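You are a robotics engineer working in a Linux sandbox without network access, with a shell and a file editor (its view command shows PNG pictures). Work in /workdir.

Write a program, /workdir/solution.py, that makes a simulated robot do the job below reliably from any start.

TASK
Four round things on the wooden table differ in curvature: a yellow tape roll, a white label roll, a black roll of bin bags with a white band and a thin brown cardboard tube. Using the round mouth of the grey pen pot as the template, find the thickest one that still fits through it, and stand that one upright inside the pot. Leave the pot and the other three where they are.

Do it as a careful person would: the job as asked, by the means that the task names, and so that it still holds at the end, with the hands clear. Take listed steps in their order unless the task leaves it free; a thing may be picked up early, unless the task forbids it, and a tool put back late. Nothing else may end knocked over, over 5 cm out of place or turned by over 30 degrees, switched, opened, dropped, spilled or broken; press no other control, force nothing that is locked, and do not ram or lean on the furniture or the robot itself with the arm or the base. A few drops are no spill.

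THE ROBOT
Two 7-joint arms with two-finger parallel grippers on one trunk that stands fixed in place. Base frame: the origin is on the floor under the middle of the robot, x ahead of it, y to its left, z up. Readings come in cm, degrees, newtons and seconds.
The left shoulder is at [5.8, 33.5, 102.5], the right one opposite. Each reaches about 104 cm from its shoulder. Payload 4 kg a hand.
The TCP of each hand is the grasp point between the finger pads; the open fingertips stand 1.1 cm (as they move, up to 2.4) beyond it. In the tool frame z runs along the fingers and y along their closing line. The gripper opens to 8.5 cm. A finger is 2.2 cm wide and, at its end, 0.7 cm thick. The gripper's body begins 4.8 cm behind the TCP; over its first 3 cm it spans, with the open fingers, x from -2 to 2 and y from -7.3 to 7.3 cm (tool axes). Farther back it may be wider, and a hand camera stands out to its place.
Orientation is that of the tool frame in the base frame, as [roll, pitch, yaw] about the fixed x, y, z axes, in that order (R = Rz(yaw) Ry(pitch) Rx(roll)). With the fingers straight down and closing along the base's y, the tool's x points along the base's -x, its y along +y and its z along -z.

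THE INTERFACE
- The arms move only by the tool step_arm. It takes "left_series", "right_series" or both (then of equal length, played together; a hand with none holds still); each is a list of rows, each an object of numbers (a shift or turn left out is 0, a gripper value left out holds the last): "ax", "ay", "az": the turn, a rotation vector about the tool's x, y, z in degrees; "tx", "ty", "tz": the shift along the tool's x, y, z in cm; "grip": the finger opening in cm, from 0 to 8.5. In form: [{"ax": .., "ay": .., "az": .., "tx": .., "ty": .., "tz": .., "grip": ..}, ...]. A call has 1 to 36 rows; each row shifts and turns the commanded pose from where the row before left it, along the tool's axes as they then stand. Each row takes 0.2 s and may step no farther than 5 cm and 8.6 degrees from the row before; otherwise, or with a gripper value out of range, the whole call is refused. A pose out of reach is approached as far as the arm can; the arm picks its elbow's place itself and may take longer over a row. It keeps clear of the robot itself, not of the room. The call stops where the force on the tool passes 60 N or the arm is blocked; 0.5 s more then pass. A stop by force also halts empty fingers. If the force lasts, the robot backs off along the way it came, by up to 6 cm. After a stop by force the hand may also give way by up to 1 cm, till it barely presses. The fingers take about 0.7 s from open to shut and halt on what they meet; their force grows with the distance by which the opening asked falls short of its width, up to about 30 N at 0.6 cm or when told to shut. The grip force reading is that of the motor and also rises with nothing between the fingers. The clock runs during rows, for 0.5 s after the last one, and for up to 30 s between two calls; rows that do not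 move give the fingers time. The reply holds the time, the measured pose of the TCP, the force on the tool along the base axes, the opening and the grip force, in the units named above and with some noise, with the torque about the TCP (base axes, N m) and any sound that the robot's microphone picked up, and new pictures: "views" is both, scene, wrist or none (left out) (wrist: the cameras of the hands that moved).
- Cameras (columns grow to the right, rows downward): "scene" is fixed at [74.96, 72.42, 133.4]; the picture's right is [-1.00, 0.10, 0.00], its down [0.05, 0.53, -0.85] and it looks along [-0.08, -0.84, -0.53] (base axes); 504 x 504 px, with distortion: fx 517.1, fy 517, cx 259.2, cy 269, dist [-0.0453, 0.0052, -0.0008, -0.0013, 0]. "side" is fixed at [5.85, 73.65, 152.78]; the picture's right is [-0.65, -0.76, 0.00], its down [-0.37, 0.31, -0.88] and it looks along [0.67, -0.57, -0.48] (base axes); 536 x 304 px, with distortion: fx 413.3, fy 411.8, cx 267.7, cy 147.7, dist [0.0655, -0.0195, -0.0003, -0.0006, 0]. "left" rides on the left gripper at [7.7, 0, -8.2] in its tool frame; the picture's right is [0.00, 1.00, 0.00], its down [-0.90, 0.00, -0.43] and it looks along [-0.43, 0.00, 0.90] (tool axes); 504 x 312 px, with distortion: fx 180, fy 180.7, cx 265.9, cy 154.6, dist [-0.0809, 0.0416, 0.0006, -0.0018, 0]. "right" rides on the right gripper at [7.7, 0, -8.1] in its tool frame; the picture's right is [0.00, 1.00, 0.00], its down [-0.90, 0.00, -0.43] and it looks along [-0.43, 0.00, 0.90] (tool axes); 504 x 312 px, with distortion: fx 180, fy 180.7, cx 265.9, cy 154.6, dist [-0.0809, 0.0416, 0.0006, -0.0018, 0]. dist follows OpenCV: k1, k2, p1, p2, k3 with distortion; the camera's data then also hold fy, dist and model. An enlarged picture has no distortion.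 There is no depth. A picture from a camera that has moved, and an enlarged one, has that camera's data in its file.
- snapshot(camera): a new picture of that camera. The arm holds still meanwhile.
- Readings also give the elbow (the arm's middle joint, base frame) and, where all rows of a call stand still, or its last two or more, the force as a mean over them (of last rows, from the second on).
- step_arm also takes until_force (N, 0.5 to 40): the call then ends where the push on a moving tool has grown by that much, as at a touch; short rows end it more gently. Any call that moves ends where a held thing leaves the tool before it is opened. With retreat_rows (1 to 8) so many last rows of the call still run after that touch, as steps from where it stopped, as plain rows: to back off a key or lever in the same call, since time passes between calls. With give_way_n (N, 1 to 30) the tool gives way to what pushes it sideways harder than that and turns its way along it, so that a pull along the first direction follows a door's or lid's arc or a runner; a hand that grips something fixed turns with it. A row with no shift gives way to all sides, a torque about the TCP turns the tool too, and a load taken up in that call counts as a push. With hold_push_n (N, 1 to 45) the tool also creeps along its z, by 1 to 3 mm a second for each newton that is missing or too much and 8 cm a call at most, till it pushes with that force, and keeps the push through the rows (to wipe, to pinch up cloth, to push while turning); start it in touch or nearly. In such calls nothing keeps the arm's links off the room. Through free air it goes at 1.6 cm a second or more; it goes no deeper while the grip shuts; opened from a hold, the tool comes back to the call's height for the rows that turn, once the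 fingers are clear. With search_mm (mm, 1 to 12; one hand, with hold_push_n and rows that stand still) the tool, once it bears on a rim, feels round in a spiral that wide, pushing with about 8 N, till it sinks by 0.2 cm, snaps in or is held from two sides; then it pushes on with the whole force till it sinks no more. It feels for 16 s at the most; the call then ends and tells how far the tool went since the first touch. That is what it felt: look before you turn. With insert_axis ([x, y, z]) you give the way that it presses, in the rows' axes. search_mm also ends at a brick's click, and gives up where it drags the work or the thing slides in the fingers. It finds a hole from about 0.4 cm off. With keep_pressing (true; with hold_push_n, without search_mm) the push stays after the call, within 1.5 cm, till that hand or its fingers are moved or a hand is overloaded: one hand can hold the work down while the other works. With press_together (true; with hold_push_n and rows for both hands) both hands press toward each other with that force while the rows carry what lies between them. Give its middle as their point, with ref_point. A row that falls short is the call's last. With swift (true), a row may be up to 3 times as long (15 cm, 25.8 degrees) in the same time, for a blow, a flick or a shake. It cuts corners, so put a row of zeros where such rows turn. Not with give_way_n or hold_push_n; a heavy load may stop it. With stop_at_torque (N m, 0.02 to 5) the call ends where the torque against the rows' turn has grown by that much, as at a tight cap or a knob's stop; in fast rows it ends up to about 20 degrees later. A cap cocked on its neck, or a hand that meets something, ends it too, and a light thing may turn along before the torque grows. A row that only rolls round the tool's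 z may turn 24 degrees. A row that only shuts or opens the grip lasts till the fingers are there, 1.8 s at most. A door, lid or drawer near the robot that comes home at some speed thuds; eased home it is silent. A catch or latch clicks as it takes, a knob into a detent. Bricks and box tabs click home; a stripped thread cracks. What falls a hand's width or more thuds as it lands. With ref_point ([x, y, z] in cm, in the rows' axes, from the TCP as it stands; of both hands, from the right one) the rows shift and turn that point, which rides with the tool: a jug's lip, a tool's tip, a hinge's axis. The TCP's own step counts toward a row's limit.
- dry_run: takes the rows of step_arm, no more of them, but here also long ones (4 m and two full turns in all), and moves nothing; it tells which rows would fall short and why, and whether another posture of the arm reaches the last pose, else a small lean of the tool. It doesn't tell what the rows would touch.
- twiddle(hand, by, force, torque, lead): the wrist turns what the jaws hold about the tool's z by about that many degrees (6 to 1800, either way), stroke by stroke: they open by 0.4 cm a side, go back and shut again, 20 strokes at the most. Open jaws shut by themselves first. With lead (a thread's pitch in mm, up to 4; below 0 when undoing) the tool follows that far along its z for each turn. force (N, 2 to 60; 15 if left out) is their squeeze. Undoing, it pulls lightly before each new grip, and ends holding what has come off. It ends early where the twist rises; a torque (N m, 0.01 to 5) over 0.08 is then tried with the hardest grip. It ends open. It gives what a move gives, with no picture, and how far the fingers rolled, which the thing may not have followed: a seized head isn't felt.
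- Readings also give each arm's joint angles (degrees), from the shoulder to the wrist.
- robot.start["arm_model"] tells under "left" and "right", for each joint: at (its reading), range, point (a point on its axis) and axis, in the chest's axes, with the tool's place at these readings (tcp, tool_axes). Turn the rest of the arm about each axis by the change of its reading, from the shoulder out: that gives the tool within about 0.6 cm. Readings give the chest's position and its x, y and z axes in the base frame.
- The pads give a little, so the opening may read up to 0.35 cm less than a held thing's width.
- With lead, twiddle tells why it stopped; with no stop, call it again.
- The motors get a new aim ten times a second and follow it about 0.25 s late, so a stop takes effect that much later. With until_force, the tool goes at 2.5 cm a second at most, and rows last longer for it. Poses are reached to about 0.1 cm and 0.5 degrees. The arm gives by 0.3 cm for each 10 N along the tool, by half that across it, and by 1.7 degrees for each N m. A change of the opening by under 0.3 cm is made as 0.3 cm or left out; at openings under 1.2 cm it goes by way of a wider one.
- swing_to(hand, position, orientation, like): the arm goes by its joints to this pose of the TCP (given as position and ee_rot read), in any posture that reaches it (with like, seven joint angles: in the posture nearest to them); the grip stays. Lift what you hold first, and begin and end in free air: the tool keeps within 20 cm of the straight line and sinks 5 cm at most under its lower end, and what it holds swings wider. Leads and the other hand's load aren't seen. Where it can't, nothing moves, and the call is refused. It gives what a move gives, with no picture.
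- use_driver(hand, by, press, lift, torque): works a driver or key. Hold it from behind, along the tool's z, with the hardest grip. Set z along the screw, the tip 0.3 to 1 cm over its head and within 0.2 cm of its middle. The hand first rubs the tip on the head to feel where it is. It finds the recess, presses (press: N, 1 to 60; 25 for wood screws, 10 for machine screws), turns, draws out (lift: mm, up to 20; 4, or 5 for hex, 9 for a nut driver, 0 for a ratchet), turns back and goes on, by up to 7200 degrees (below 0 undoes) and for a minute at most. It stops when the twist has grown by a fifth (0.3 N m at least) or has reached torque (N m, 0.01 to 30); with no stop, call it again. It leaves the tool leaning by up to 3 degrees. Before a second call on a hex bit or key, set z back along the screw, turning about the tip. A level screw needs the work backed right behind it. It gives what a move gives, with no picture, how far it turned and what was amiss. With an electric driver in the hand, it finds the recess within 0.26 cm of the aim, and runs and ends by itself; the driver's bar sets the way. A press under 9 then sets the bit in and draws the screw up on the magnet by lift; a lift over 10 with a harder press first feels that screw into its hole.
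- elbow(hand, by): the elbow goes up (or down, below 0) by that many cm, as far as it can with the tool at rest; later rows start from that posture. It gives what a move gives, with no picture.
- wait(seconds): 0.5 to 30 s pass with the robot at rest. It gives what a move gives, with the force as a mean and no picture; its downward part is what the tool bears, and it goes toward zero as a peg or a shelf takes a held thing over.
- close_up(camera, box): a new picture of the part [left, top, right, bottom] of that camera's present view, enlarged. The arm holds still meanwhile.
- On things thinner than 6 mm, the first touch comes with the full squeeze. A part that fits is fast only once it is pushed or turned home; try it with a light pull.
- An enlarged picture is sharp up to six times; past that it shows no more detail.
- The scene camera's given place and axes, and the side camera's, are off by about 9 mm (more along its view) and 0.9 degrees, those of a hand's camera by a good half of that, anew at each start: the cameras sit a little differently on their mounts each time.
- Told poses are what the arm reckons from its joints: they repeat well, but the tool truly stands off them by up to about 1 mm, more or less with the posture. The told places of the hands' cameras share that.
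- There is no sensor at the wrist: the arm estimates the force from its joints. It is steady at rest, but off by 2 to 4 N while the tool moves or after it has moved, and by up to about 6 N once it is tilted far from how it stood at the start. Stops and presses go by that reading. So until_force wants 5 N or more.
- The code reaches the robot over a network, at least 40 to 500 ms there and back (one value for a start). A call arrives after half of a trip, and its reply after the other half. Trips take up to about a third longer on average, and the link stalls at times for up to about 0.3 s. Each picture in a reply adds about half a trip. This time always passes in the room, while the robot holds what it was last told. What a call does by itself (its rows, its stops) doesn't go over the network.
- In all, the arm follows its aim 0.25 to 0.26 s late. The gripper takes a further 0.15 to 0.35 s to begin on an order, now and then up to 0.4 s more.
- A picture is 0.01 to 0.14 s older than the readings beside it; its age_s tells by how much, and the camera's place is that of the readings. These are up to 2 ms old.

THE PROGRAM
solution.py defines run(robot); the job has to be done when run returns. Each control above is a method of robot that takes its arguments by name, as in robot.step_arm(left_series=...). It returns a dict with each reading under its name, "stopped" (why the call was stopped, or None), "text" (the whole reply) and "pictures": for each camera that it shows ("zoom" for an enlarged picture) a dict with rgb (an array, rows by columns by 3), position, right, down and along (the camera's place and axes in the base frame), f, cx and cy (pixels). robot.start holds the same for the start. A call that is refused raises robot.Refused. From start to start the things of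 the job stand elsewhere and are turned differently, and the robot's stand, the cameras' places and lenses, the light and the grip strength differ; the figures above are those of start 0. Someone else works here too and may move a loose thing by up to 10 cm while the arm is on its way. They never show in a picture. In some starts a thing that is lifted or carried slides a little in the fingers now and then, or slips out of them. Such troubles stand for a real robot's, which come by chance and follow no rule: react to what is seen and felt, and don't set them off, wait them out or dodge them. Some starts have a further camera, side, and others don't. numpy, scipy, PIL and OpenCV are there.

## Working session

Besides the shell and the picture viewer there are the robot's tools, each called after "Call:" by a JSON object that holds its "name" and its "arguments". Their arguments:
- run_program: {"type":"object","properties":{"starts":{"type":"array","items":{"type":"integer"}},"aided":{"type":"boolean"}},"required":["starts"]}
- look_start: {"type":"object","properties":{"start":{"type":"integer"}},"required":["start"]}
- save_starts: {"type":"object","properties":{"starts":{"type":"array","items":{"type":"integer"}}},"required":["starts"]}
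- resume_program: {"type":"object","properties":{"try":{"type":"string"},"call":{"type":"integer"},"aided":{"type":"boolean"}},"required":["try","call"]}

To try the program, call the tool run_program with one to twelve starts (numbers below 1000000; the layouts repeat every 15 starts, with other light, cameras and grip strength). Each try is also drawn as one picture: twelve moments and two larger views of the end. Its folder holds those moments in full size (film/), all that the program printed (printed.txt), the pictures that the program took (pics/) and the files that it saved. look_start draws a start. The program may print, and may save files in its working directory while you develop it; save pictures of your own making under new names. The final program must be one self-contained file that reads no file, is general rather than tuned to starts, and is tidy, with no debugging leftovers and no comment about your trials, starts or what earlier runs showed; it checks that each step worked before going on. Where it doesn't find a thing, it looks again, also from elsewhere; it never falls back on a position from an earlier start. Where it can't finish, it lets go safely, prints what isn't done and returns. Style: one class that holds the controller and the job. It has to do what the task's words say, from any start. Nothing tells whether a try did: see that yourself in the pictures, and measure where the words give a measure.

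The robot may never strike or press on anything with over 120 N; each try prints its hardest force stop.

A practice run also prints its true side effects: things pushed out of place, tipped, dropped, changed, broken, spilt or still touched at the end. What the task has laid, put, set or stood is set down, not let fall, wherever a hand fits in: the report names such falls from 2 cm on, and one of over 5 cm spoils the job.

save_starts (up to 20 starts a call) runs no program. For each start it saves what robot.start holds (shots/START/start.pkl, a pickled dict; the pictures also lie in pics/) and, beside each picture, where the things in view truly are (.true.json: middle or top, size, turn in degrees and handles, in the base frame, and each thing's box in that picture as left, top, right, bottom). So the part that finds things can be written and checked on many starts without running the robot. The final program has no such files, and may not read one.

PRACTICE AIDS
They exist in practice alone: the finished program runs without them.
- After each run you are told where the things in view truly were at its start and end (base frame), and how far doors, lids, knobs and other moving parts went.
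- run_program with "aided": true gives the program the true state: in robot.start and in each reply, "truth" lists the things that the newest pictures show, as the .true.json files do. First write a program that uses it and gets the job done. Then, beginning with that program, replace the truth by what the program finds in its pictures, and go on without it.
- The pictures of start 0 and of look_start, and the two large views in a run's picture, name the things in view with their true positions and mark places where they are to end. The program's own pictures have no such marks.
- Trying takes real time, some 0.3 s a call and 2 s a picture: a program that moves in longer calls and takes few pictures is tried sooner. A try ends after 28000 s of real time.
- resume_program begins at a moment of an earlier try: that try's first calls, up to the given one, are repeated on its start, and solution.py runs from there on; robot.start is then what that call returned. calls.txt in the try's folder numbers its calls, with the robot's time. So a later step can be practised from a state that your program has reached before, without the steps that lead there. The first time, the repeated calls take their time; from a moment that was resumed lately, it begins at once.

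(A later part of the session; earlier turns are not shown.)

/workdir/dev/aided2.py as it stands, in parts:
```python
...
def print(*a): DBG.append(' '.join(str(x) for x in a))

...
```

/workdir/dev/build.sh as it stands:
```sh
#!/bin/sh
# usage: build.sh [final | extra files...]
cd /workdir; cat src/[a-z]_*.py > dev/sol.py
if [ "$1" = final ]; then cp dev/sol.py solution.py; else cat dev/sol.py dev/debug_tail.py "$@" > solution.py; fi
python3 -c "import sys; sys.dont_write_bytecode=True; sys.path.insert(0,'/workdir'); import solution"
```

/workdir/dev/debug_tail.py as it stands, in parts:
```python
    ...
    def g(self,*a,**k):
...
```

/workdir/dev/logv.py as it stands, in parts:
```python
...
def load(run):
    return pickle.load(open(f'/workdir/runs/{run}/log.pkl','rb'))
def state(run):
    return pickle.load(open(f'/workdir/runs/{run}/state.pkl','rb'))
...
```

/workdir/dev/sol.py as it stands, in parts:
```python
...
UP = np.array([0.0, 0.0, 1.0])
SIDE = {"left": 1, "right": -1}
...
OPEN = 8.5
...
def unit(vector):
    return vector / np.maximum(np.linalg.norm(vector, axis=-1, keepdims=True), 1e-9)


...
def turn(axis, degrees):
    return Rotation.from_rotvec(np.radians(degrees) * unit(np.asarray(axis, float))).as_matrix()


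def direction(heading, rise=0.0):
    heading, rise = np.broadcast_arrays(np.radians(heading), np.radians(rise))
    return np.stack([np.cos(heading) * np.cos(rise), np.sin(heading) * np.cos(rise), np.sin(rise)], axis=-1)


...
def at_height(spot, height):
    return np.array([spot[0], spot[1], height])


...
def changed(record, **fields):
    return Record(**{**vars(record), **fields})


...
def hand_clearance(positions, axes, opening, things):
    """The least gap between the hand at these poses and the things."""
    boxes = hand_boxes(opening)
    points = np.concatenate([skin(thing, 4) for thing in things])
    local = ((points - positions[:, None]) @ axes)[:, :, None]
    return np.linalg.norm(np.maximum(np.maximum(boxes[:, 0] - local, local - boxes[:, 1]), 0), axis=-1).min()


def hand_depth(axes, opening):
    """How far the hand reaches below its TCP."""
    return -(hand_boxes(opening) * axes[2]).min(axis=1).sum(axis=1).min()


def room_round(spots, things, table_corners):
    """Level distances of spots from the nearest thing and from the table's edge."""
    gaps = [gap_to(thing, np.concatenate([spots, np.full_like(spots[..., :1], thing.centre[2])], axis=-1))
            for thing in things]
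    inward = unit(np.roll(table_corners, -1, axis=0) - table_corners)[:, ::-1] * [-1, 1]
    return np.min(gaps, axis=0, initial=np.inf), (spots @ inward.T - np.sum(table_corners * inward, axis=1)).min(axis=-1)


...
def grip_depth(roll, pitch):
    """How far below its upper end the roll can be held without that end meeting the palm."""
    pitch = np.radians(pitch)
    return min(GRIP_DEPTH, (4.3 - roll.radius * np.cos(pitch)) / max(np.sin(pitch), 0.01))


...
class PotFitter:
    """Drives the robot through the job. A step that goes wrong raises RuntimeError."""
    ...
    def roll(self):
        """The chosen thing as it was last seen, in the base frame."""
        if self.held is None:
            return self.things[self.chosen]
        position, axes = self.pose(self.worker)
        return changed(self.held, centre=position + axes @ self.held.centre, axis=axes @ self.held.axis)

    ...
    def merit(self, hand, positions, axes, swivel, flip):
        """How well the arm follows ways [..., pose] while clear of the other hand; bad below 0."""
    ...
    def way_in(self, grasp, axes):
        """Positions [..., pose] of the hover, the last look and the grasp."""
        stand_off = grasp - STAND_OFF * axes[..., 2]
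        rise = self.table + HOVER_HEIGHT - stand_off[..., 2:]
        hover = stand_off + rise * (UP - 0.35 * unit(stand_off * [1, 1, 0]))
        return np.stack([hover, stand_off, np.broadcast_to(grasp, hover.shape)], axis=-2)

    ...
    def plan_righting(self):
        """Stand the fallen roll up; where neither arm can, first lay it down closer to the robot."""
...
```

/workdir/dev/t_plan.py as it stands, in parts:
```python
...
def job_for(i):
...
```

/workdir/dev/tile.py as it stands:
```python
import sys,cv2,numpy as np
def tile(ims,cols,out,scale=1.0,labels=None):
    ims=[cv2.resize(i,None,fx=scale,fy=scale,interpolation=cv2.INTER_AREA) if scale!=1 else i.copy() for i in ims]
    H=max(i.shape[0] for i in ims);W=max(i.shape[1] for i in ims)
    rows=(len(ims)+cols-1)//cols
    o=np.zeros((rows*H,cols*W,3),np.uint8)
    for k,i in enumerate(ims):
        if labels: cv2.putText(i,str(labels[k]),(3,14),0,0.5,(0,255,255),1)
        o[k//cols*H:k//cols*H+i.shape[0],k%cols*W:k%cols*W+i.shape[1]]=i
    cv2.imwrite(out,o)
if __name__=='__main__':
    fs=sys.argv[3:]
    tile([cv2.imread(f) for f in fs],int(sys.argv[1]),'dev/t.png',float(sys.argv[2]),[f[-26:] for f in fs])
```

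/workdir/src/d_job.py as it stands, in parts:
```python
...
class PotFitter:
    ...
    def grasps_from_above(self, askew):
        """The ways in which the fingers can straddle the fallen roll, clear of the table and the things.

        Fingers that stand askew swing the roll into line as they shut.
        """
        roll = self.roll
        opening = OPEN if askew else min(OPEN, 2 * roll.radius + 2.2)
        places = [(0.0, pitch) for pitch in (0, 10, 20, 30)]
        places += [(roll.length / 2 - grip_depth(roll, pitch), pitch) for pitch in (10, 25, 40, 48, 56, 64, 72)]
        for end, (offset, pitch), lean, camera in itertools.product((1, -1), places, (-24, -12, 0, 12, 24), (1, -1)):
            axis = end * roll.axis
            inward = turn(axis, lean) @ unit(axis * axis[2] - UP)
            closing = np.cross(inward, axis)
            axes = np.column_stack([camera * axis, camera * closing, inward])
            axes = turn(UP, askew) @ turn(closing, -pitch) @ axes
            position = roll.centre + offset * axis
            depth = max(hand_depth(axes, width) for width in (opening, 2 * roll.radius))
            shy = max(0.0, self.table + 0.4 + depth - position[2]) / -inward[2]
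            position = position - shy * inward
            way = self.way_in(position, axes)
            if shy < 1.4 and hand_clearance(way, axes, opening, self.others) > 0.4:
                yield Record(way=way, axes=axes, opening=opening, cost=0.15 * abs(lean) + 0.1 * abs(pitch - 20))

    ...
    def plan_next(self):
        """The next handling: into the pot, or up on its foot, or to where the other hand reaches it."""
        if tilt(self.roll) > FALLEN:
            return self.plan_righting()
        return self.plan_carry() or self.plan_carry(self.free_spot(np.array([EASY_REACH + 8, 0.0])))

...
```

Call:
{"name": "run_program", "arguments": {"starts": [126,128,161,162,165,196,197,198,199,200,201,202], "aided": true}}

```text
start 126: the program ran to its end; ended at 105 s after 73 calls; force stops 0; side effects: none; picture: runs/017_start126/film.png
truly, at the start (base frame, cm): roll of bin bags middle [86.4, 0.5, 84.9], turned -95.0 degrees; pen pot top [85.9, -16.2, 75.8], turned 157.0 degrees; empty roll core middle [66.4, -9.7, 77.0], turned -95.0 degrees
truly, at the end (base frame, cm): roll of bin bags middle [93.8, -2.5, 78.0], turned -61.0 degrees; pen pot top [85.9, -16.2, 75.8], turned 157.0 degrees
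The mouth is 7.5 cm wide; the roll of bin bags 5.1, the label roll 8.2, the tape roll 10.7, the cardboard tube 3.1.
The thickest that fits is the roll of bin bags.
drop at 1 8
Setback: the roll slipped out of the fingers.
Setback: neither hand can take the roll where it is.
Not done: nothing has been stood in the pot.

start 128: the program ran to its end; ended at 153 s after 129 calls; force stops 0; side effects: none; picture: runs/017_start128/film.png
truly, at the start (base frame, cm): roll of bin bags middle [75.5, 26.8, 84.9], turned 161.0 degrees; pen pot top [85.3, -26.4, 75.8], turned 165.0 degrees; empty roll core middle [68.1, -6.0, 77.0], turned -93.0 degrees
truly, at the end (base frame, cm): roll of bin bags middle [85.1, -26.3, 85.3], turned 132.0 degrees; pen pot top [85.3, -26.4, 75.8], turned 165.0 degrees
The mouth is 7.5 cm wide; the roll of bin bags 5.2, the label roll 8.2, the tape roll 10.8, the cardboard tube 3.1.
The thickest that fits is the roll of bin bags.
Setback: the roll slipped out of the fingers.
Done: the roll of bin bags stands upright in the pot.

start 161: the program ran to its end; ended at 279 s after 199 calls; force stops 0; side effects: none; picture: runs/017_start161/film.png
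truly, at the start (base frame, cm): roll of bin bags middle [62.1, 5.7, 84.9], turned -93.0 degrees; pen pot top [60.2, -26.3, 75.8], turned -138.0 degrees; pen pot middle [60.2, -26.3, 80.3], turned -138.0 degrees; empty roll core middle [65.6, -11.5, 77.0], turned -96.0 degrees
truly, at the end (base frame, cm): roll of bin bags middle [60.2, -26.4, 85.3], turned -34.0 degrees; pen pot top [60.2, -26.3, 75.8], turned -138.0 degrees; pen pot middle [60.2, -26.3, 80.3], turned -138.0 degrees
The mouth is 7.6 cm wide; the roll of bin bags 5.2, the label roll 8.2, the tape roll 10.7, the cardboard tube 3.0.
The thickest that fits is the roll of bin bags.
drop at 2 8
Setback: the roll slipped out of the fingers.
Done: the roll of bin bags stands upright in the pot.

start 162: the program ran to its end; ended at 150 s after 131 calls; force stops 0; side effects: none; picture: runs/017_start162/film.png
truly, at the start (base frame, cm): roll of bin bags middle [85.9, 11.8, 84.9], turned 27.0 degrees; pen pot top [91.9, -15.7, 75.8], turned 132.0 degrees; empty roll core middle [69.8, 4.3, 77.0], turned -86.0 degrees
truly, at the end (base frame, cm): roll of bin bags middle [91.9, -15.7, 85.3], turned 13.0 degrees; pen pot top [91.9, -15.7, 75.8], turned 132.0 degrees
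The mouth is 7.6 cm wide; the roll of bin bags 5.2, the label roll 8.2, the tape roll 10.8, the cardboard tube 3.1.
The thickest that fits is the roll of bin bags.
drop at 2 8
Setback: the roll slipped out of the fingers.
Done: the roll of bin bags stands upright in the pot.

start 165: the program ran to its end; ended at 111 s after 79 calls; force stops 0; side effects: none; picture: runs/017_start165/film.png
truly, at the start (base frame, cm): roll of bin bags middle [97.1, -4.0, 84.9], turned 26.0 degrees; pen pot top [91.7, 16.6, 75.8], turned 88.0 degrees; empty roll core middle [70.5, 5.1, 77.0], turned -88.0 degrees
truly, at the end (base frame, cm): roll of bin bags middle [99.8, 6.0, 78.0], turned 66.0 degrees; pen pot top [92.0, 17.9, 75.8], turned 84.0 degrees
The mouth is 7.5 cm wide; the roll of bin bags 5.1, the label roll 8.1, the tape roll 10.7, the cardboard tube 3.1.
The thickest that fits is the roll of bin bags.
drop at 2 8
Setback: the roll slipped out of the fingers.
Setback: neither hand can take the roll where it is.
Not done: nothing has been stood in the pot.

start 196: the program ran to its end; ended at 248 s after 167 calls; force stops 0; side effects: none; picture: runs/017_start196/film.png
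truly, at the start (base frame, cm): roll of bin bags middle [68.8, 31.9, 84.9], turned -42.0 degrees; pen pot top [82.0, -11.3, 75.8], turned 46.0 degrees
truly, at the end (base frame, cm): roll of bin bags middle [82.1, -12.9, 85.3], turned 43.0 degrees; pen pot top [82.0, -12.9, 75.8], turned 46.0 degrees
The mouth is 7.6 cm wide; the roll of bin bags 5.2, the label roll 8.2, the tape roll 10.7, the cardboard tube 3.0.
The thickest that fits is the roll of bin bags.
drop at 0 8
Setback: the roll slipped out of the fingers.
Done: the roll of bin bags stands upright in the pot.

start 197: the program ran to its end; ended at 107 s after 78 calls; force stops 0; side effects: none; picture: runs/017_start197/film.png
truly, at the start (base frame, cm): roll of bin bags middle [92.3, 14.1, 84.9], turned 142.0 degrees; pen pot top [74.8, -30.5, 75.8], turned -40.0 degrees; empty roll core middle [67.6, 0.7, 77.0], turned -90.0 degrees; pen pot middle [74.8, -30.5, 80.3], turned -40.0 degrees
truly, at the end (base frame, cm): roll of bin bags middle [87.2, -30.7, 78.0], turned 53.0 degrees; pen pot top [74.8, -30.5, 75.8], turned -40.0 degrees
The mouth is 7.5 cm wide; the roll of bin bags 5.1, the label roll 8.2, the tape roll 10.7, the cardboard tube 3.1.
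The thickest that fits is the roll of bin bags.
drop at 1 8
Setback: the roll slipped out of the fingers.
Setback: neither hand can take the roll where it is.
Not done: nothing has been stood in the pot.

start 198: the program ran to its end; ended at 122 s after 91 calls; force stops 0; side effects: none; picture: runs/017_start198/film.png
truly, at the start (base frame, cm): roll of bin bags middle [76.9, 20.1, 84.9], turned 173.0 degrees; pen pot top [80.4, 9.5, 75.8], turned -174.0 degrees; empty roll core middle [62.8, 3.4, 77.0], turned -85.0 degrees
truly, at the end (base frame, cm): roll of bin bags middle [80.3, 9.2, 85.3], turned 171.0 degrees; pen pot top [80.4, 9.5, 75.8], turned -174.0 degrees
The mouth is 7.5 cm wide; the roll of bin bags 5.3, the label roll 8.2, the tape roll 10.8, the cardboard tube 3.1.
The thickest that fits is the roll of bin bags.
drop at 4 9
Done: the roll of bin bags stands upright in the pot.

start 199: the program ran to its end; ended at 165 s after 128 calls; force stops 0; side effects: none; picture: runs/017_start199/film.png
truly, at the start (base frame, cm): roll of bin bags middle [74.6, 33.9, 84.9], turned -80.0 degrees; pen pot top [80.3, -12.6, 75.8], turned 96.0 degrees; empty roll core middle [65.1, 1.2, 77.0], turned -87.0 degrees
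truly, at the end (base frame, cm): roll of bin bags middle [80.5, -12.5, 85.3], turned -118.0 degrees; pen pot top [80.3, -12.6, 75.8], turned 96.0 degrees
The mouth is 7.5 cm wide; the roll of bin bags 5.2, the label roll 8.2, the tape roll 10.7, the cardboard tube 3.0.
The thickest that fits is the roll of bin bags.
drop at 3 8
Setback: the roll slipped out of the fingers.
Done: the roll of bin bags stands upright in the pot.

start 200: the program ran to its end; ended at 449 s after 284 calls; force stops 0; side effects: none; picture: runs/017_start200/film.png
truly, at the start (base frame, cm): roll of bin bags middle [93.6, 31.7, 84.9], turned 121.0 degrees; pen pot top [88.5, 13.9, 75.8], turned -128.0 degrees; empty roll core middle [64.7, 5.4, 77.0], turned -85.0 degrees
truly, at the end (base frame, cm): roll of bin bags middle [88.7, 13.9, 85.3], turned -102.0 degrees; pen pot top [88.5, 13.9, 75.8], turned -128.0 degrees
The mouth is 7.5 cm wide; the roll of bin bags 5.1, the label roll 8.2, the tape roll 10.8, the cardboard tube 3.1.
The thickest that fits is the roll of bin bags.
drop at 0 8
Setback: the roll slipped out of the fingers.
Setback: the roll slipped out of the fingers.
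Setback: the roll has slid down in the fingers.
Done: the roll of bin bags stands upright in the pot.

start 201: the program ran to its end; ended at 176 s after 129 calls; force stops 0; side effects: none; picture: runs/017_start201/film.png
truly, at the start (base frame, cm): roll of bin bags middle [86.4, 0.5, 84.9], turned -95.0 degrees; pen pot top [85.9, -16.2, 75.8], turned 157.0 degrees; empty roll core middle [66.4, -9.7, 77.0], turned -95.0 degrees
truly, at the end (base frame, cm): roll of bin bags middle [86.0, -16.4, 85.3], turned -98.0 degrees; pen pot top [85.9, -16.2, 75.8], turned 157.0 degrees
The mouth is 7.6 cm wide; the roll of bin bags 5.2, the label roll 8.3, the tape roll 10.8, the cardboard tube 3.1.
The thickest that fits is the roll of bin bags.
Setback: the roll slipped out of the fingers.
Done: the roll of bin bags stands upright in the pot.

start 202: the program ran to its end; ended at 279 s after 239 calls; force stops 0; side effects: none; picture: runs/017_start202/film.png
truly, at the start (base frame, cm): roll of bin bags middle [84.8, 28.7, 84.9], turned 130.0 degrees; pen pot top [80.2, -22.4, 75.8], turned -166.0 degrees; empty roll core middle [63.7, 3.8, 77.0], turned -85.0 degrees
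truly, at the end (base frame, cm): roll of bin bags middle [80.3, -22.7, 85.3], turned 111.0 degrees; pen pot top [80.2, -22.4, 75.8], turned -166.0 degrees
The mouth is 7.6 cm wide; the roll of bin bags 5.1, the label roll 8.1, the tape roll 10.7, the cardboard tube 3.0.
The thickest that fits is the roll of bin bags.
Setback: the roll slipped out of the fingers.
Setback: the roll has slid down in the fingers.
Setback: the roll has slid down in the fingers.
drop at 2 8
Setback: the roll slipped out of the fingers.
Done: the roll of bin bags stands upright in the pot.
```

```bash
cd /workdir && python3 dev/stats.py 017 | tail -8 | cut -c1-200; for n in 126 165 197; do grep "^< confirm_roll" runs/017_start$n/dbg.txt | tail -1 | cut -c1-150; done;  for n in 126 162 165; do grep "^< confirm <bags" runs/011_start$n/dbg.txt | tail -1 | cut -c1-150; done; cat dev/t_right.py; cd dev; python3 - <<'E'
import cv2,glob,sys
from tile import tile
ims=[cv2.imread(sorted(glob.glob(f'/workdir/runs/017_start{n}/film/11_*'))[0]) for n in (126,165,197)]
tile(ims,3,'/workdir/dev/t.png',1,['126','165','197'])
E
```

```text
017_start197 #66 step_arm left t=81.4 [75.11, -30.57, 102.75] q=[34, 63, -11, 60, 26, -28, -12] F=[1.4, 0.8, 2.3] w=0.0  ['heard: thud']
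017_start199 #65 step_arm left t=84.8 [80.46, -12.53, 102.97] q=[17, 54, -8, 64, 89, -28, -70] F=[1.9, -0.9, -3.7] w=0.0  ['heard: thud']
017_start200 #57 step_arm left t=68.1 [88.51, 13.98, 103.49] q=[18, 48, 3, 85, -15, -34, 9] F=[-0.3, 1.9, -2.4] w=0.0  ['heard: thud']
017_start201 #68 step_arm right t=82.3 [82.47, -6.3, 105.88] q=[19, 42, -1, 93, 0, -35, 0] F=[1.0, 0.8, 0.4] w=4.07 stopped in row 9 (right hand): the held thing left the tool; the commanded  ['heard:
017_start202 #176 step_arm right t=197.1 [80.28, -22.51, 102.9] q=[-10, 45, 2, 82, 87, -53, -59] F=[2.4, 1.7, 1.7] w=0.0  ['heard: thud']
('confirm_roll', 'bags') 148 xy mean 0.18 max 0.56 (017_start128#121) z -0.76..0.30 (017_start198#31) tilt err max 2.7 (017_start198#31) agree [0.72 0.81 0.95] 017_start199#90
('watch_held', 'bags') 95 xy mean 0.18 max 0.51 (017_start128#115) z -0.34..0.24 (017_start128#101) tilt err max 30.1 (017_start200#87) agree [0.57 0.71 0.86] 017_start198#77
('confirm', 'pot') 59 xy mean 0.20 max 0.40 (017_start201#111) z -0.17..0.20 (017_start198#83) tilt err max 0.0 (017_start126#65) agree [0.5  0.52 0.87] 017_start202#70
< confirm_roll <bags [93.84 -2.35 77.93] tilt 90.0 head 28> agree [0.73 0.9  0.73 0.91] TRUE ([93.8, -2.5, 78.0], 90)
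< confirm_roll <bags [99.43  5.99 78.3 ] tilt 89.8 head 156> agree [0.61 0.6  0.76 0.7 ] TRUE ([99.7, 5.9, 78.0], 90)
< confirm_roll <bags [ 87.23 -30.64  77.86] tilt 90.0 head 143> agree [0.74 0.82 0.76 0.86] TRUE ([87.2, -30.7, 78.0], 90)
< confirm <bags [90.85  0.3  77.94] tilt 90.0 head 51> agree [0.84 0.93 0.84 0.93] TRUE ([90.8, 0.2, 78.0], 90)
< confirm <bags [91.56  0.72 78.11] tilt 90.0 head 67> agree [0.82 0.9  0.8  0.93] TRUE ([91.7, 0.7, 78.0], 90)
< confirm <bags [99.32  5.36 77.88] tilt 89.9 head 161> agree [0.75 0.78 0.75 0.77] TRUE ([99.2, 5.2, 78.0], 90)
import os; os.environ['OMP_NUM_THREADS']='1'; os.environ['OPENBLAS_NUM_THREADS']='1'
from t_plan import *
from multiprocessing import Pool
def one(k):
    i=k%15; rng=np.random.default_rng(k); j=job_for(i); p=j.plan_carry(); end=j.route(p.hand,j.roll.centre,None).spots[-1]
    while 1:
        d=direction(rng.uniform(0,360)); c=at_height(end,78.0)+d*rng.uniform(8,15)+np.cross(d,UP)*rng.normal(0,4)
        pts=c+np.linspace(-9,9,9)[:,None]*d; g,e=room_round(pts[:,:2],j.others,j.table_corners)
        if g.min()>2.7 and e[4]>2: break
    j.things['bags']=changed(j.roll,centre=c,axis=d); out=''; t=time.time(); info=''
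    for n in range(3):
        p=j.plan_righting()
        if p is None: out+='N'; break
        T=p.axes[-3]@p.axes[2].T; r=j.roll
        j.things['bags']=r=changed(r,axis=T@r.axis,centre=p.positions[-3]+T@(r.centre-p.positions[2]))
        info+=' [%s %.0f %s %.0f]'%(p.hand,p.worth,r.centre[:2],bearing(r.axis))
        if tilt(r)<5: out+='R' if j.plan_carry() else 'R-'; break
        out+='s'
    return i,out,c[:2].round(),round(float(bearing(d))),'gap %.1f'%(g.min()-2.6),info,round(time.time()-t,1)
if __name__=='__main__':
    R=Pool(int(os.cpu_count())).map(one,range(int(sys.argv[1])))
    from collections import Counter
    for r in R:
        if r[1] not in('R',): print(*r)
    print(Counter(r[1] for r in R), np.mean([r[-1] for r in R]))
```

View /workdir/dev/t.png

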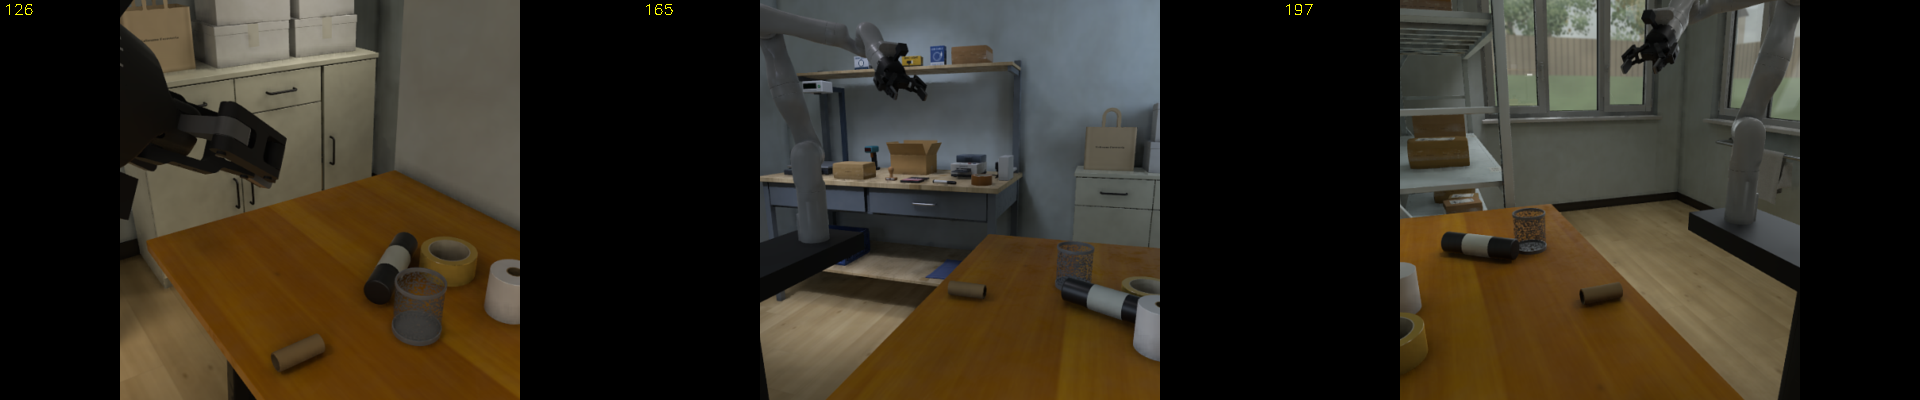

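```bash
cd /workdir/dev && cat > t_far.py <<'E'
import os; os.environ['OMP_NUM_THREADS']='1'; os.environ['OPENBLAS_NUM_THREADS']='1'
import sys,re; mode=sys.argv[1:]; sys.argv=['x']
from logv import *
from multiprocessing import Pool
def job(run):
    log=load(run); j=PotFitter(Record(start=log[0][1])); vars(j).update(state(run)); j.chosen='bags'; j.failed=[]
    for l in open(f'/workdir/runs/{run}/dbg.txt'):
        m=re.match(r'< confirm\w* <(\w+) \[(.*?)\] tilt (\S+) head (\S+)>',l)
        if m: j.things[m[1]]=changed(j.things[m[1]],centre=np.array(m[2].split(),float),axis=direction(float(m[4]),90-float(m[3])))
    return j
RUNS='017_start126 017_start165 017_start197 011_start126 011_start162 011_start165'.split()
def one(run):
    j=job(run); roll=j.roll; out=[]
    for end,pitch,lean,askew,camera in itertools.product((1,-1),range(0,81,8),range(-48,49,12),(-42,-28,-14,0,14,28,42),(1,-1)):
      for depth in (grip_depth(roll,pitch),2.0):
        opening=OPEN if askew else 2*roll.radius+2.2
        axis=end*roll.axis; inward=turn(axis,lean)@unit(axis*axis[2]-UP); closing=np.cross(inward,axis)
        axes=turn(UP,askew)@turn(closing,-pitch)@np.column_stack([camera*axis,camera*closing,inward])
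        if axes[0,2]<0: continue
        position=roll.centre+(roll.length/2-depth)*axis
        d=max(hand_depth(axes,w) for w in (opening,2*roll.radius)); shy=max(0,j.table+0.4+d-position[2])/-inward[2]
        if shy>1.4: continue
        position=position-shy*inward; way=j.way_in(position,axes)
        m=max((float(j.merit(h,way,np.array([axes]*3),s,f)),h,s,f) for h,s,f in itertools.product(SIDE,(-25,0,25,50),(False,True)))
        if m[0]<=0: continue
        gap=hand_clearance(way,axes,opening,j.others)
        if gap>0.4: out.append((end,pitch,lean,askew,camera,round(depth,1),round(shy,1),round(gap,1),round(m[0]),*m[1:]))
    return run,{k:b.centre[:2].round() for k,b in j.things.items()},[tuple(x.item() if hasattr(x,'item') else x for x in o) for o in out]
def two(run):
    j=job(run); p=j.plan_righting()
    return run,p and (p.hand,p.worth,p.spot)
if __name__=='__main__':
  if mode: print(*Pool(6).map(two,RUNS),sep='\n')
  else:
    for run,t,out in Pool(6).map(one,RUNS):
        print(run,t,len(out))
        for o in sorted(out,key=lambda o:(abs(o[3]),abs(o[2])))[:6]: print('   ',o)
E
time python3 t_far.py
```

```text
017_start126 {'bags': array([94., -2.]), 'labels': array([103., -22.]), 'pot': array([ 86., -16.]), 'tape': array([104.,  -8.]), 'tube': array([ 67., -10.])} 26
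    (-1, 32, 12, 0, 1, 4.0, 0.9, 0.4, 12, 'right', 50, True)
    (-1, 32, 12, 0, -1, 4.0, 0.9, 0.4, 12, 'right', 50, False)
    (-1, 56, 0, -42, -1, 3.5, 0.0, 0.6, 22, 'right', 50, True)
    (-1, 56, 0, -42, -1, 2.0, 0.0, 0.6, 22, 'right', 50, True)
    (-1, 64, 0, -42, -1, 3.5, 0.0, 0.8, 22, 'right', 50, True)
    (-1, 64, 0, -42, -1, 2.0, 0.0, 0.9, 22, 'right', 50, True)
017_start165 {'bags': array([99.,  6.]), 'labels': array([108.,  -4.]), 'pot': array([92., 18.]), 'tape': array([107.,  11.]), 'tube': array([71.,  5.])} 14
    (1, 32, -24, -28, 1, 4.1, 1.1, 0.4, 0, 'left', 50, True)
    (1, 32, -24, -28, -1, 4.1, 1.1, 0.6, 0, 'left', 50, True)
    (1, 56, -24, 28, -1, 3.5, 1.0, 0.5, 11, 'right', 50, True)
    (1, 64, 0, 42, -1, 3.6, 0.0, 0.5, 12, 'left', 50, True)
    (1, 72, 0, 42, -1, 3.7, 0.5, 0.4, 14, 'right', 50, True)
    (1, 56, -12, 42, -1, 3.5, 0.2, 0.4, 6, 'right', 50, True)
017_start197 {'bags': array([ 87., -31.]), 'labels': array([105., -10.]), 'pot': array([ 75., -30.]), 'tape': array([105.,   5.]), 'tube': array([68.,  1.])} 4
    (1, 8, -24, 28, 1, 5.0, 1.4, 0.7, 8, 'right', 50, True)
    (1, 8, -24, 28, -1, 5.0, 1.4, 0.5, 8, 'right', 50, False)
    (-1, 0, 24, -42, 1, 5.0, 1.3, 2.3, 1, 'right', 50, True)
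    (-1, 0, 24, -42, -1, 5.0, 1.3, 2.3, 1, 'right', 50, True)
011_start126 {'bags': array([91.,  0.]), 'labels': array([103., -22.]), 'pot': array([ 86., -16.]), 'tape': array([104.,  -8.]), 'tube': array([ 67., -10.])} 19
    (-1, 32, 12, 0, 1, 4.0, 0.9, 0.6, 18, 'right', 50, True)
    (-1, 32, 12, 0, -1, 4.0, 0.9, 0.6, 18, 'right', 50, False)
    (-1, 32, 12, -14, 1, 4.0, 0.9, 0.5, 20, 'right', 50, True)
    (-1, 32, 12, -14, -1, 4.0, 0.9, 0.5, 20, 'right', 50, False)
    (-1, 32, 12, -28, 1, 4.0, 0.9, 0.8, 16, 'right', 50, True)
    (-1, 32, 12, -28, -1, 4.0, 0.9, 0.8, 16, 'right', 50, False)
011_start162 {'bags': array([92.,  1.]), 'labels': array([107.,  -3.]), 'pot': array([ 92., -16.]), 'tape': array([106.,  12.]), 'tube': array([70.,  4.])} 5
    (-1, 32, 12, -42, 1, 4.0, 0.8, 0.5, 8, 'right', 25, True)
    (-1, 32, 12, -42, -1, 4.0, 0.8, 0.5, 8, 'right', 0, False)
    (-1, 72, 12, -42, -1, 3.7, 1.2, 0.4, 22, 'right', 50, True)
    (-1, 56, 24, -42, -1, 3.4, 1.4, 0.8, 22, 'right', 50, True)
    (-1, 56, 24, -42, -1, 2.0, 1.4, 0.7, 22, 'right', 50, True)
011_start165 {'bags': array([99.,  5.]), 'labels': array([108.,  -4.]), 'pot': array([92., 17.]), 'tape': array([110.,  13.]), 'tube': array([71.,  5.])} 17
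    (1, 56, 0, 42, -1, 3.5, 0.0, 0.8, 9, 'right', 50, True)
    (1, 64, 0, 42, -1, 3.6, 0.0, 0.7, 7, 'right', 50, True)
    (1, 72, 0, 42, -1, 3.7, 0.9, 0.9, 10, 'right', 50, True)
    (1, 72, 0, 42, -1, 2.0, 0.9, 0.5, 14, 'right', 50, True)
    (1, 48, 12, 42, 1, 2.0, 0.7, 0.4, 15, 'left', 50, True)
    (1, 48, 12, 42, -1, 2.0, 0.7, 0.4, 15, 'left', 50, True)
real	0m14.900s
user	0m28.070s
sys	0m0.117s
```

```bash
cd /workdir && grep -B16 -A32 "#87 " runs/017_start200/dbg.txt | cut -c1-190; cd dev; python3 logv.py 017_start200 88 89 92 93 95 96
```

```text
  #70 swing_to left t=100.2 [73.5, 24.48, 108.52] q=[-5, 26, -2, 111, 41, -34, -40] F=[0.0, 0.7, -1.4] w=8.51  
> confirm_roll <bags [96.88 24.86 78.1 ] tilt 90.0 head 11>
< confirm_roll <bags [96.94 24.92 78.09] tilt 90.0 head 11> agree [0.95 0.91 0.95 0.91] TRUE ([96.7, 24.8, 78.0], 90)
  #74 step_arm left t=104.8 [82.2, 27.5, 82.35] q=[-4, 64, 3, 96, 32, -56, -26] F=[0.5, 1.7, -0.7] w=8.51  
> confirm_roll <bags [96.94 24.92 78.09] tilt 90.0 head 11>
< confirm_roll <bags [96.87 24.87 78.09] tilt 90.0 head 11> agree [0.77 0.89 0.76 0.91] TRUE ([96.7, 24.8, 78.0], 90)
  #78 step_arm left t=107.9 [86.74, 25.66, 80.84] q=[-2, 68, 2, 85, 32, -49, -29] F=[0.7, 0.8, -1.9] w=8.51  
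> confirm_roll <bags [96.87 24.87 78.09] tilt 90.0 head 11>
< confirm_roll <bags [96.88 24.9  78.09] tilt 90.0 head 11> agree [0.67 0.88 0.66 0.84] TRUE ([96.7, 24.8, 78.0], 90)
  #82 step_arm left t=111.0 [91.09, 23.99, 79.29] q=[-1, 73, 1, 74, 33, -42, -32] F=[0.0, 0.4, -2.3] w=8.51  
  #83 step_arm left t=113.1 [91.16, 23.99, 79.68] q=[-1, 73, 1, 74, 32, -43, -31] F=[0.0, 0.9, 0.9] w=5.32  
> turn_roll <plan left worth -1.3 grasp [91.1 24.  79.3] z [ 0.89 -0.34 -0.3 ] end z [ 0.74  0.6  -0.3 ] swivel 0 flip True spot [75.96578569 26.84495115] skew None>
> lift 4.492919426267022
  #84 step_arm left t=114.8 [91.14, 23.94, 83.73] q=[-1, 68, 1, 76, 35, -40, -34] F=[-0.3, 1.4, -5.5] w=5.13  
  #85 wait left t=116.0 [91.1, 24.03, 83.75] q=[-1, 68, 1, 76, 35, -40, -34] F=[-0.2, 0.7, -5.8] w=5.13  
  #86 step_arm left t=117.0 [91.2, 24.01, 84.15] q=[-1, 67, 1, 76, 33, -41, -33] F=[-0.5, 1.4, -5.8] w=5.13  
  #87 step_arm left t=122.6 [73.93, 21.4, 83.96] q=[37, 65, 6, 84, -88, -62, 19] F=[-1.4, -0.3, -5.2] w=5.08  
> watch_held 
< watch_held None <bags [78.59 25.08 80.94] tilt 74.9 head 41> in tool [-1.06 -0.15  6.57] agree 0.75 TRUE ([78.6, 24.9, 80.7], 105)
> set_on_table 
> lower 
  #90 step_arm left t=130.2 [73.85, 21.34, 82.78] q=[38, 66, 7, 84, -88, -62, 18] F=[-1.3, -0.4, -2.8] w=5.08  
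> watch_held 
< watch_held None <bags [78.66 25.17 80.  ] tilt 78.9 head 41> in tool [-0.81 -0.12  6.7 ] agree 0.75 TRUE ([78.7, 25.0, 79.8], 102)
< lower True 
> withdraw 
  #93 step_arm left t=137.9 [73.87, 21.38, 82.76] q=[37, 66, 6, 84, -88, -62, 18] F=[-1.6, -0.4, -2.0] w=8.51  
  #94 step_arm left t=140.6 [66.42, 15.39, 85.81] q=[46, 61, 3, 90, -94, -69, 18] F=[-0.2, 0.5, -2.2] w=8.51  
  #95 step_arm left t=143.7 [58.67, 13.49, 108.55] q=[51, 34, -1, 94, -104, -80, 40] F=[-0.9, 0.5, -3.8] w=8.51  
> review 
  #96 swing_to left t=151.6 [45.0, 30.04, 119.95] q=[-26, -15, 3, 114, -53, 61, 80] F=[0.2, 0.8, -1.8] w=8.51  
> find_roll 
> confirm_roll <bags [80.   24.   78.09] tilt 90.0 head 40>
< confirm_roll <bags [79.67 23.82 78.21] tilt 89.9 head 41> agree [0.68 0.73 0.79 0.85] TRUE ([79.6, 23.7, 78.0], 90)
< find_roll True 
> confirm <pot [88.65 14.01 80.47] tilt 0.0 head 104>
< confirm <pot [88.65 14.   80.47] tilt 0.0 head 95> agree [0.88] TRUE ([88.5, 13.9, 80.3], 0)
> plan_righting 
< plan_righting <plan left worth 11.3 grasp [79.3 24.2 79.3] z [ 0.13 -0.41 -0.9 ] end z [ 0.45 -0.88 -0.17] swivel 0 flip False spot [77.66668452 27.82463641] skew None> 
> grasp <plan left worth 11.3 grasp [79.3 24.2 79.3] z [ 0.13 -0.41 -0.9 ] end z [ 0.45 -0.88 -0.17] swivel 0 flip False spot [77.66668452 27.82463641] skew None>
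  #105 swing_to left t=169.8 [71.34, 25.96, 108.53] q=[-5, 46, 2, 36, -26, 92, -35] F=[-0.1, 1.4, -0.1] w=8.51  
  #106 step_arm left t=171.1 [71.37, 25.97, 108.53] q=[-5, 47, 1, 34, -26, 93, -36] F=[-0.1, 1.4, -0.4] w=7.33  
> confirm_roll <bags [79.67 23.82 78.21] tilt 89.9 head 41>
< confirm_roll <bags [79.73 23.88 78.1 ] tilt 89.9 head 41> agree [0.99 0.85 0.99 0.84] TRUE ([79.6, 23.7, 78.0], 90)
  #110 step_arm left t=175.1 [78.07, 28.43, 88.28] q=[-7, 63, 1, 38, -27, 76, -26] F=[-0.1, 0.3, -0.7] w=7.33  
> confirm_roll <bags [79.73 23.88 78.1 ] tilt 89.9 head 41>
< confirm_roll <bags [79.71 23.86 78.11] tilt 89.9 head 41> agree [0.64 0.86 0.65 0.87] TRUE ([79.6, 23.7, 78.0], 90)
  #114 step_arm left t=178.2 [78.74, 26.34, 83.71] q=[-5, 66, 0, 39, -27, 71, -26] F=[-0.6, 1.2, -0.4] w=7.33  
> confirm_roll <bags [79.71 23.86 78.11] tilt 89.9 head 41>
```

View /workdir/dev/t.png

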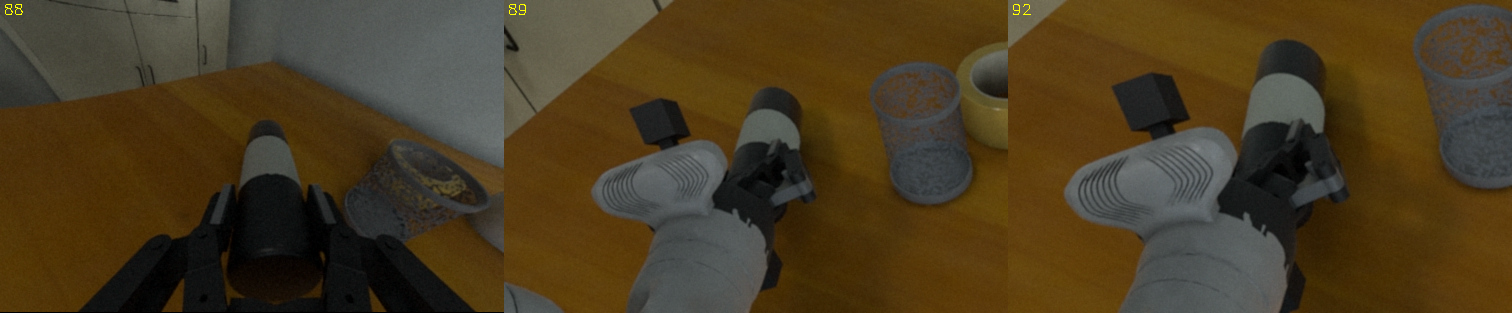

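```bash
cd /workdir && sed -i 's/for pitch in (10, 25, 40, 48, 56, 64, 72)\]/for pitch in range(8, 73, 8)]/' src/d_job.py && dev/build.sh && cd dev && python3 t_far.py x; cat t_plan.py | head -30; cat > t_cover.py <<'E'
import os; os.environ['OMP_NUM_THREADS']='1'; os.environ['OPENBLAS_NUM_THREADS']='1'
from t_plan import *
from multiprocessing import Pool
def one(k):
    rng=np.random.default_rng(k); j=job_for(k%15); j.failed=[]
    for kind,lo,hi in (('pot',(58,-44),(96,25)),('bags',(60,-25),(100,40))):
        b=j.things[kind]; rest=[x for kk,x in j.things.items() if kk!=kind and kk!='bags']
        while 1:
            c=rng.uniform(lo,hi); g,e=room_round(c[None],rest,j.table_corners)
            if g[0]>b.radius+3 and e[0]>b.radius+1: break
        j.things[kind]=changed(b,centre=at_height(c,b.centre[2]))
    p=j.plan_next()
    return k%15,j.roll.centre[:2].round(),j.things['pot'].centre[:2].round(),p and (p.hand,round(p.worth),p.spot)
if __name__=='__main__':
    R=Pool(os.cpu_count()).map(one,range(int(sys.argv[1])))
    for r in R:
        if r[3] is None or r[3][2] is not None: print(*r)
    print(len(R),sum(r[3] is None for r in R),sum(r[3] is not None and r[3][2] is not None for r in R))
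E
time python3 t_cover.py 300
```

```text
('017_start126', ('right', np.float64(1.7589799435292832), array([72.73596559,  7.0734608 ])))
('017_start165', None)
('017_start197', None)
('011_start126', ('right', np.float64(2.5867570252897245), array([73.11310842,  8.01767537])))
('011_start162', None)
('011_start165', None)
import sys,time,pickle,json,glob; sys.path.insert(0,'/workdir/dev')
from sol import *
np.set_printoptions(precision=1,suppress=True,linewidth=170)
def job_for(i):
    s=pickle.load(open(f'/workdir/shots/{i}/start.pkl','rb')); d={}
    for f in glob.glob(f'/workdir/shots/{i}/pics/*.true.json'):
        for t in json.load(open(f))['things']: d[t['name']]=t
    j=PotFitter(Record(start=s)); j.table=75.4; j.chosen='bags'; j.mouth=7.5
    t=d['empty roll core']; c=np.array(t['centre']); R=turn(UP,t['yaw']+90)
    B=lambda k,c,r,l,a=UP: Record(kind=k,centre=np.array(c,float),radius=r,length=l,axis=a)
    j.things={'bags':B('bags',d['roll of bin bags']['centre'],2.6,19),'pot':B('pot',at_height(d['pen pot'].get('centre') or d['pen pot']['top'],80.3),4,9.8),
      'tube':B('tube',c,1.55,8,R[:,0]),'tape':B('tape',c+R@[37,4.8,.8],5.4,4.8),'labels':B('labels',c+R@[37,-10.2,2.4],4.1,8)}
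    j.table_corners=cv2.convexHull(np.array([(c+R@[x,y,0])[:2] for x in(-9,58) for y in(-65,55)],np.float32))[:,0].astype(float)
    return j
if __name__=='__main__':
  for i in range(15):
    j=job_for(i); t=time.time(); p=j.plan_carry(); sh=j.arms[p.hand].shoulder
    q=joint_angles(j.arms[p.hand],p.positions,p.axes,0,True); r=j.route(p.hand,j.roll.centre,None); g,e=room_round(r.spots,[b for b in j.others if b.kind!='pot'],j.table_corners)
    print(i,'%.1fs'%(time.time()-t),p.hand,'worth %.1f pitch %.0f skew %.0f %.0f'%(p.worth,np.degrees(np.arcsin(-p.axes[0][2,2])),wrap(bearing(p.axes[2][:,2])-bearing(p.positions[2]-sh)),p.skew),level_distance(p.positions[[2,-5,-3]],sh),q[2].round(),'route %.0f gap %.1f edge %.1f'%(r.covered[-1],g.min()-2.6,e.min()),r.open,'clear %.1f'%hand_clearance(p.positions,p.axes,8.5,j.others))
4 [91. 40.] [ 83. -43.] ('left', 20, array([84.,  0.]))
9 [97. 36.] [ 83. -35.] ('left', 19, array([88.,  6.]))
11 [99. 22.] [ 86. -43.] ('left', 13, array([78.,  0.]))
6 [93. 36.] [ 63. -37.] ('left', 19, array([80.,  2.]))
8 [96. 37.] [ 88. -29.] ('left', 18, array([82.,  6.]))
11 [97. 31.] [ 93. -34.] ('left', 17, array([78.,  0.]))
10 [100.  17.] [ 78. -38.] ('left', 13, array([86.,  0.]))
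5 [100.  30.] [ 93. -41.] ('left', 14, array([82.,  0.]))
10 [96. 35.] [ 92. -32.] ('left', 20, array([86.,  0.]))
9 [ 97. -22.] [94. 24.] ('right', 18, array([88.,  6.]))
14 [84. 35.] [ 82. -43.] ('left', 18, array([80.,  0.]))
300 0 11
real	0m15.108s
user	0m28.216s
sys	0m1.155s
```

```bash
cd /workdir && dev/build.sh final && wc -l solution.py && awk 'length>118{print FILENAME": "FNR": "length}' src/*.py; python3 -m pyflakes solution.py 2>&1 | head; python3 - <<'E'
import ast,re,collections
src=open('/workdir/solution.py').read(); t=ast.parse(src)
names=[n.name for n in ast.walk(t) if isinstance(n,ast.FunctionDef)]+[x.id for n in t.body if isinstance(n,ast.Assign) for x in n.targets]
print('unused:',[n for n in names if len(re.findall(r'\b'+n+r'\b',src))<2])
print('longest:',sorted(((n.end_lineno-n.lineno+1,n.name) for n in ast.walk(t) if isinstance(n,ast.FunctionDef)),reverse=True)[:8])
print('no doc:',[n.name for n in ast.walk(t) if isinstance(n,ast.FunctionDef) and not ast.get_docstring(n) and n.end_lineno-n.lineno>4])
E
grep -n -i "open(\|pickle\|truth\|start [0-9]\|debug\|trial" solution.py
```

```text
1323 solution.py
src/c_plan.py: 64: 121
src/d_job.py: 121: 120
src/d_job.py: 477: 119
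src/d_job.py: 515: 120
python3.13: No module named pyflakes
unused: ['__init__']
longest: [(44, 'trace'), (42, 'survey'), (34, 'plan_turning'), (31, 'spot_things'), (29, 'plan_carry'), (28, 'watch_held'), (28, 'grasp'), (25, 'fit_scene')]
no doc: ['project', 'arm_geometry', 'blank', '__init__', 'swing', 'to_lookouts', 'stand_in_pot', 'set_on_table', 'handle_roll', 'run']
```

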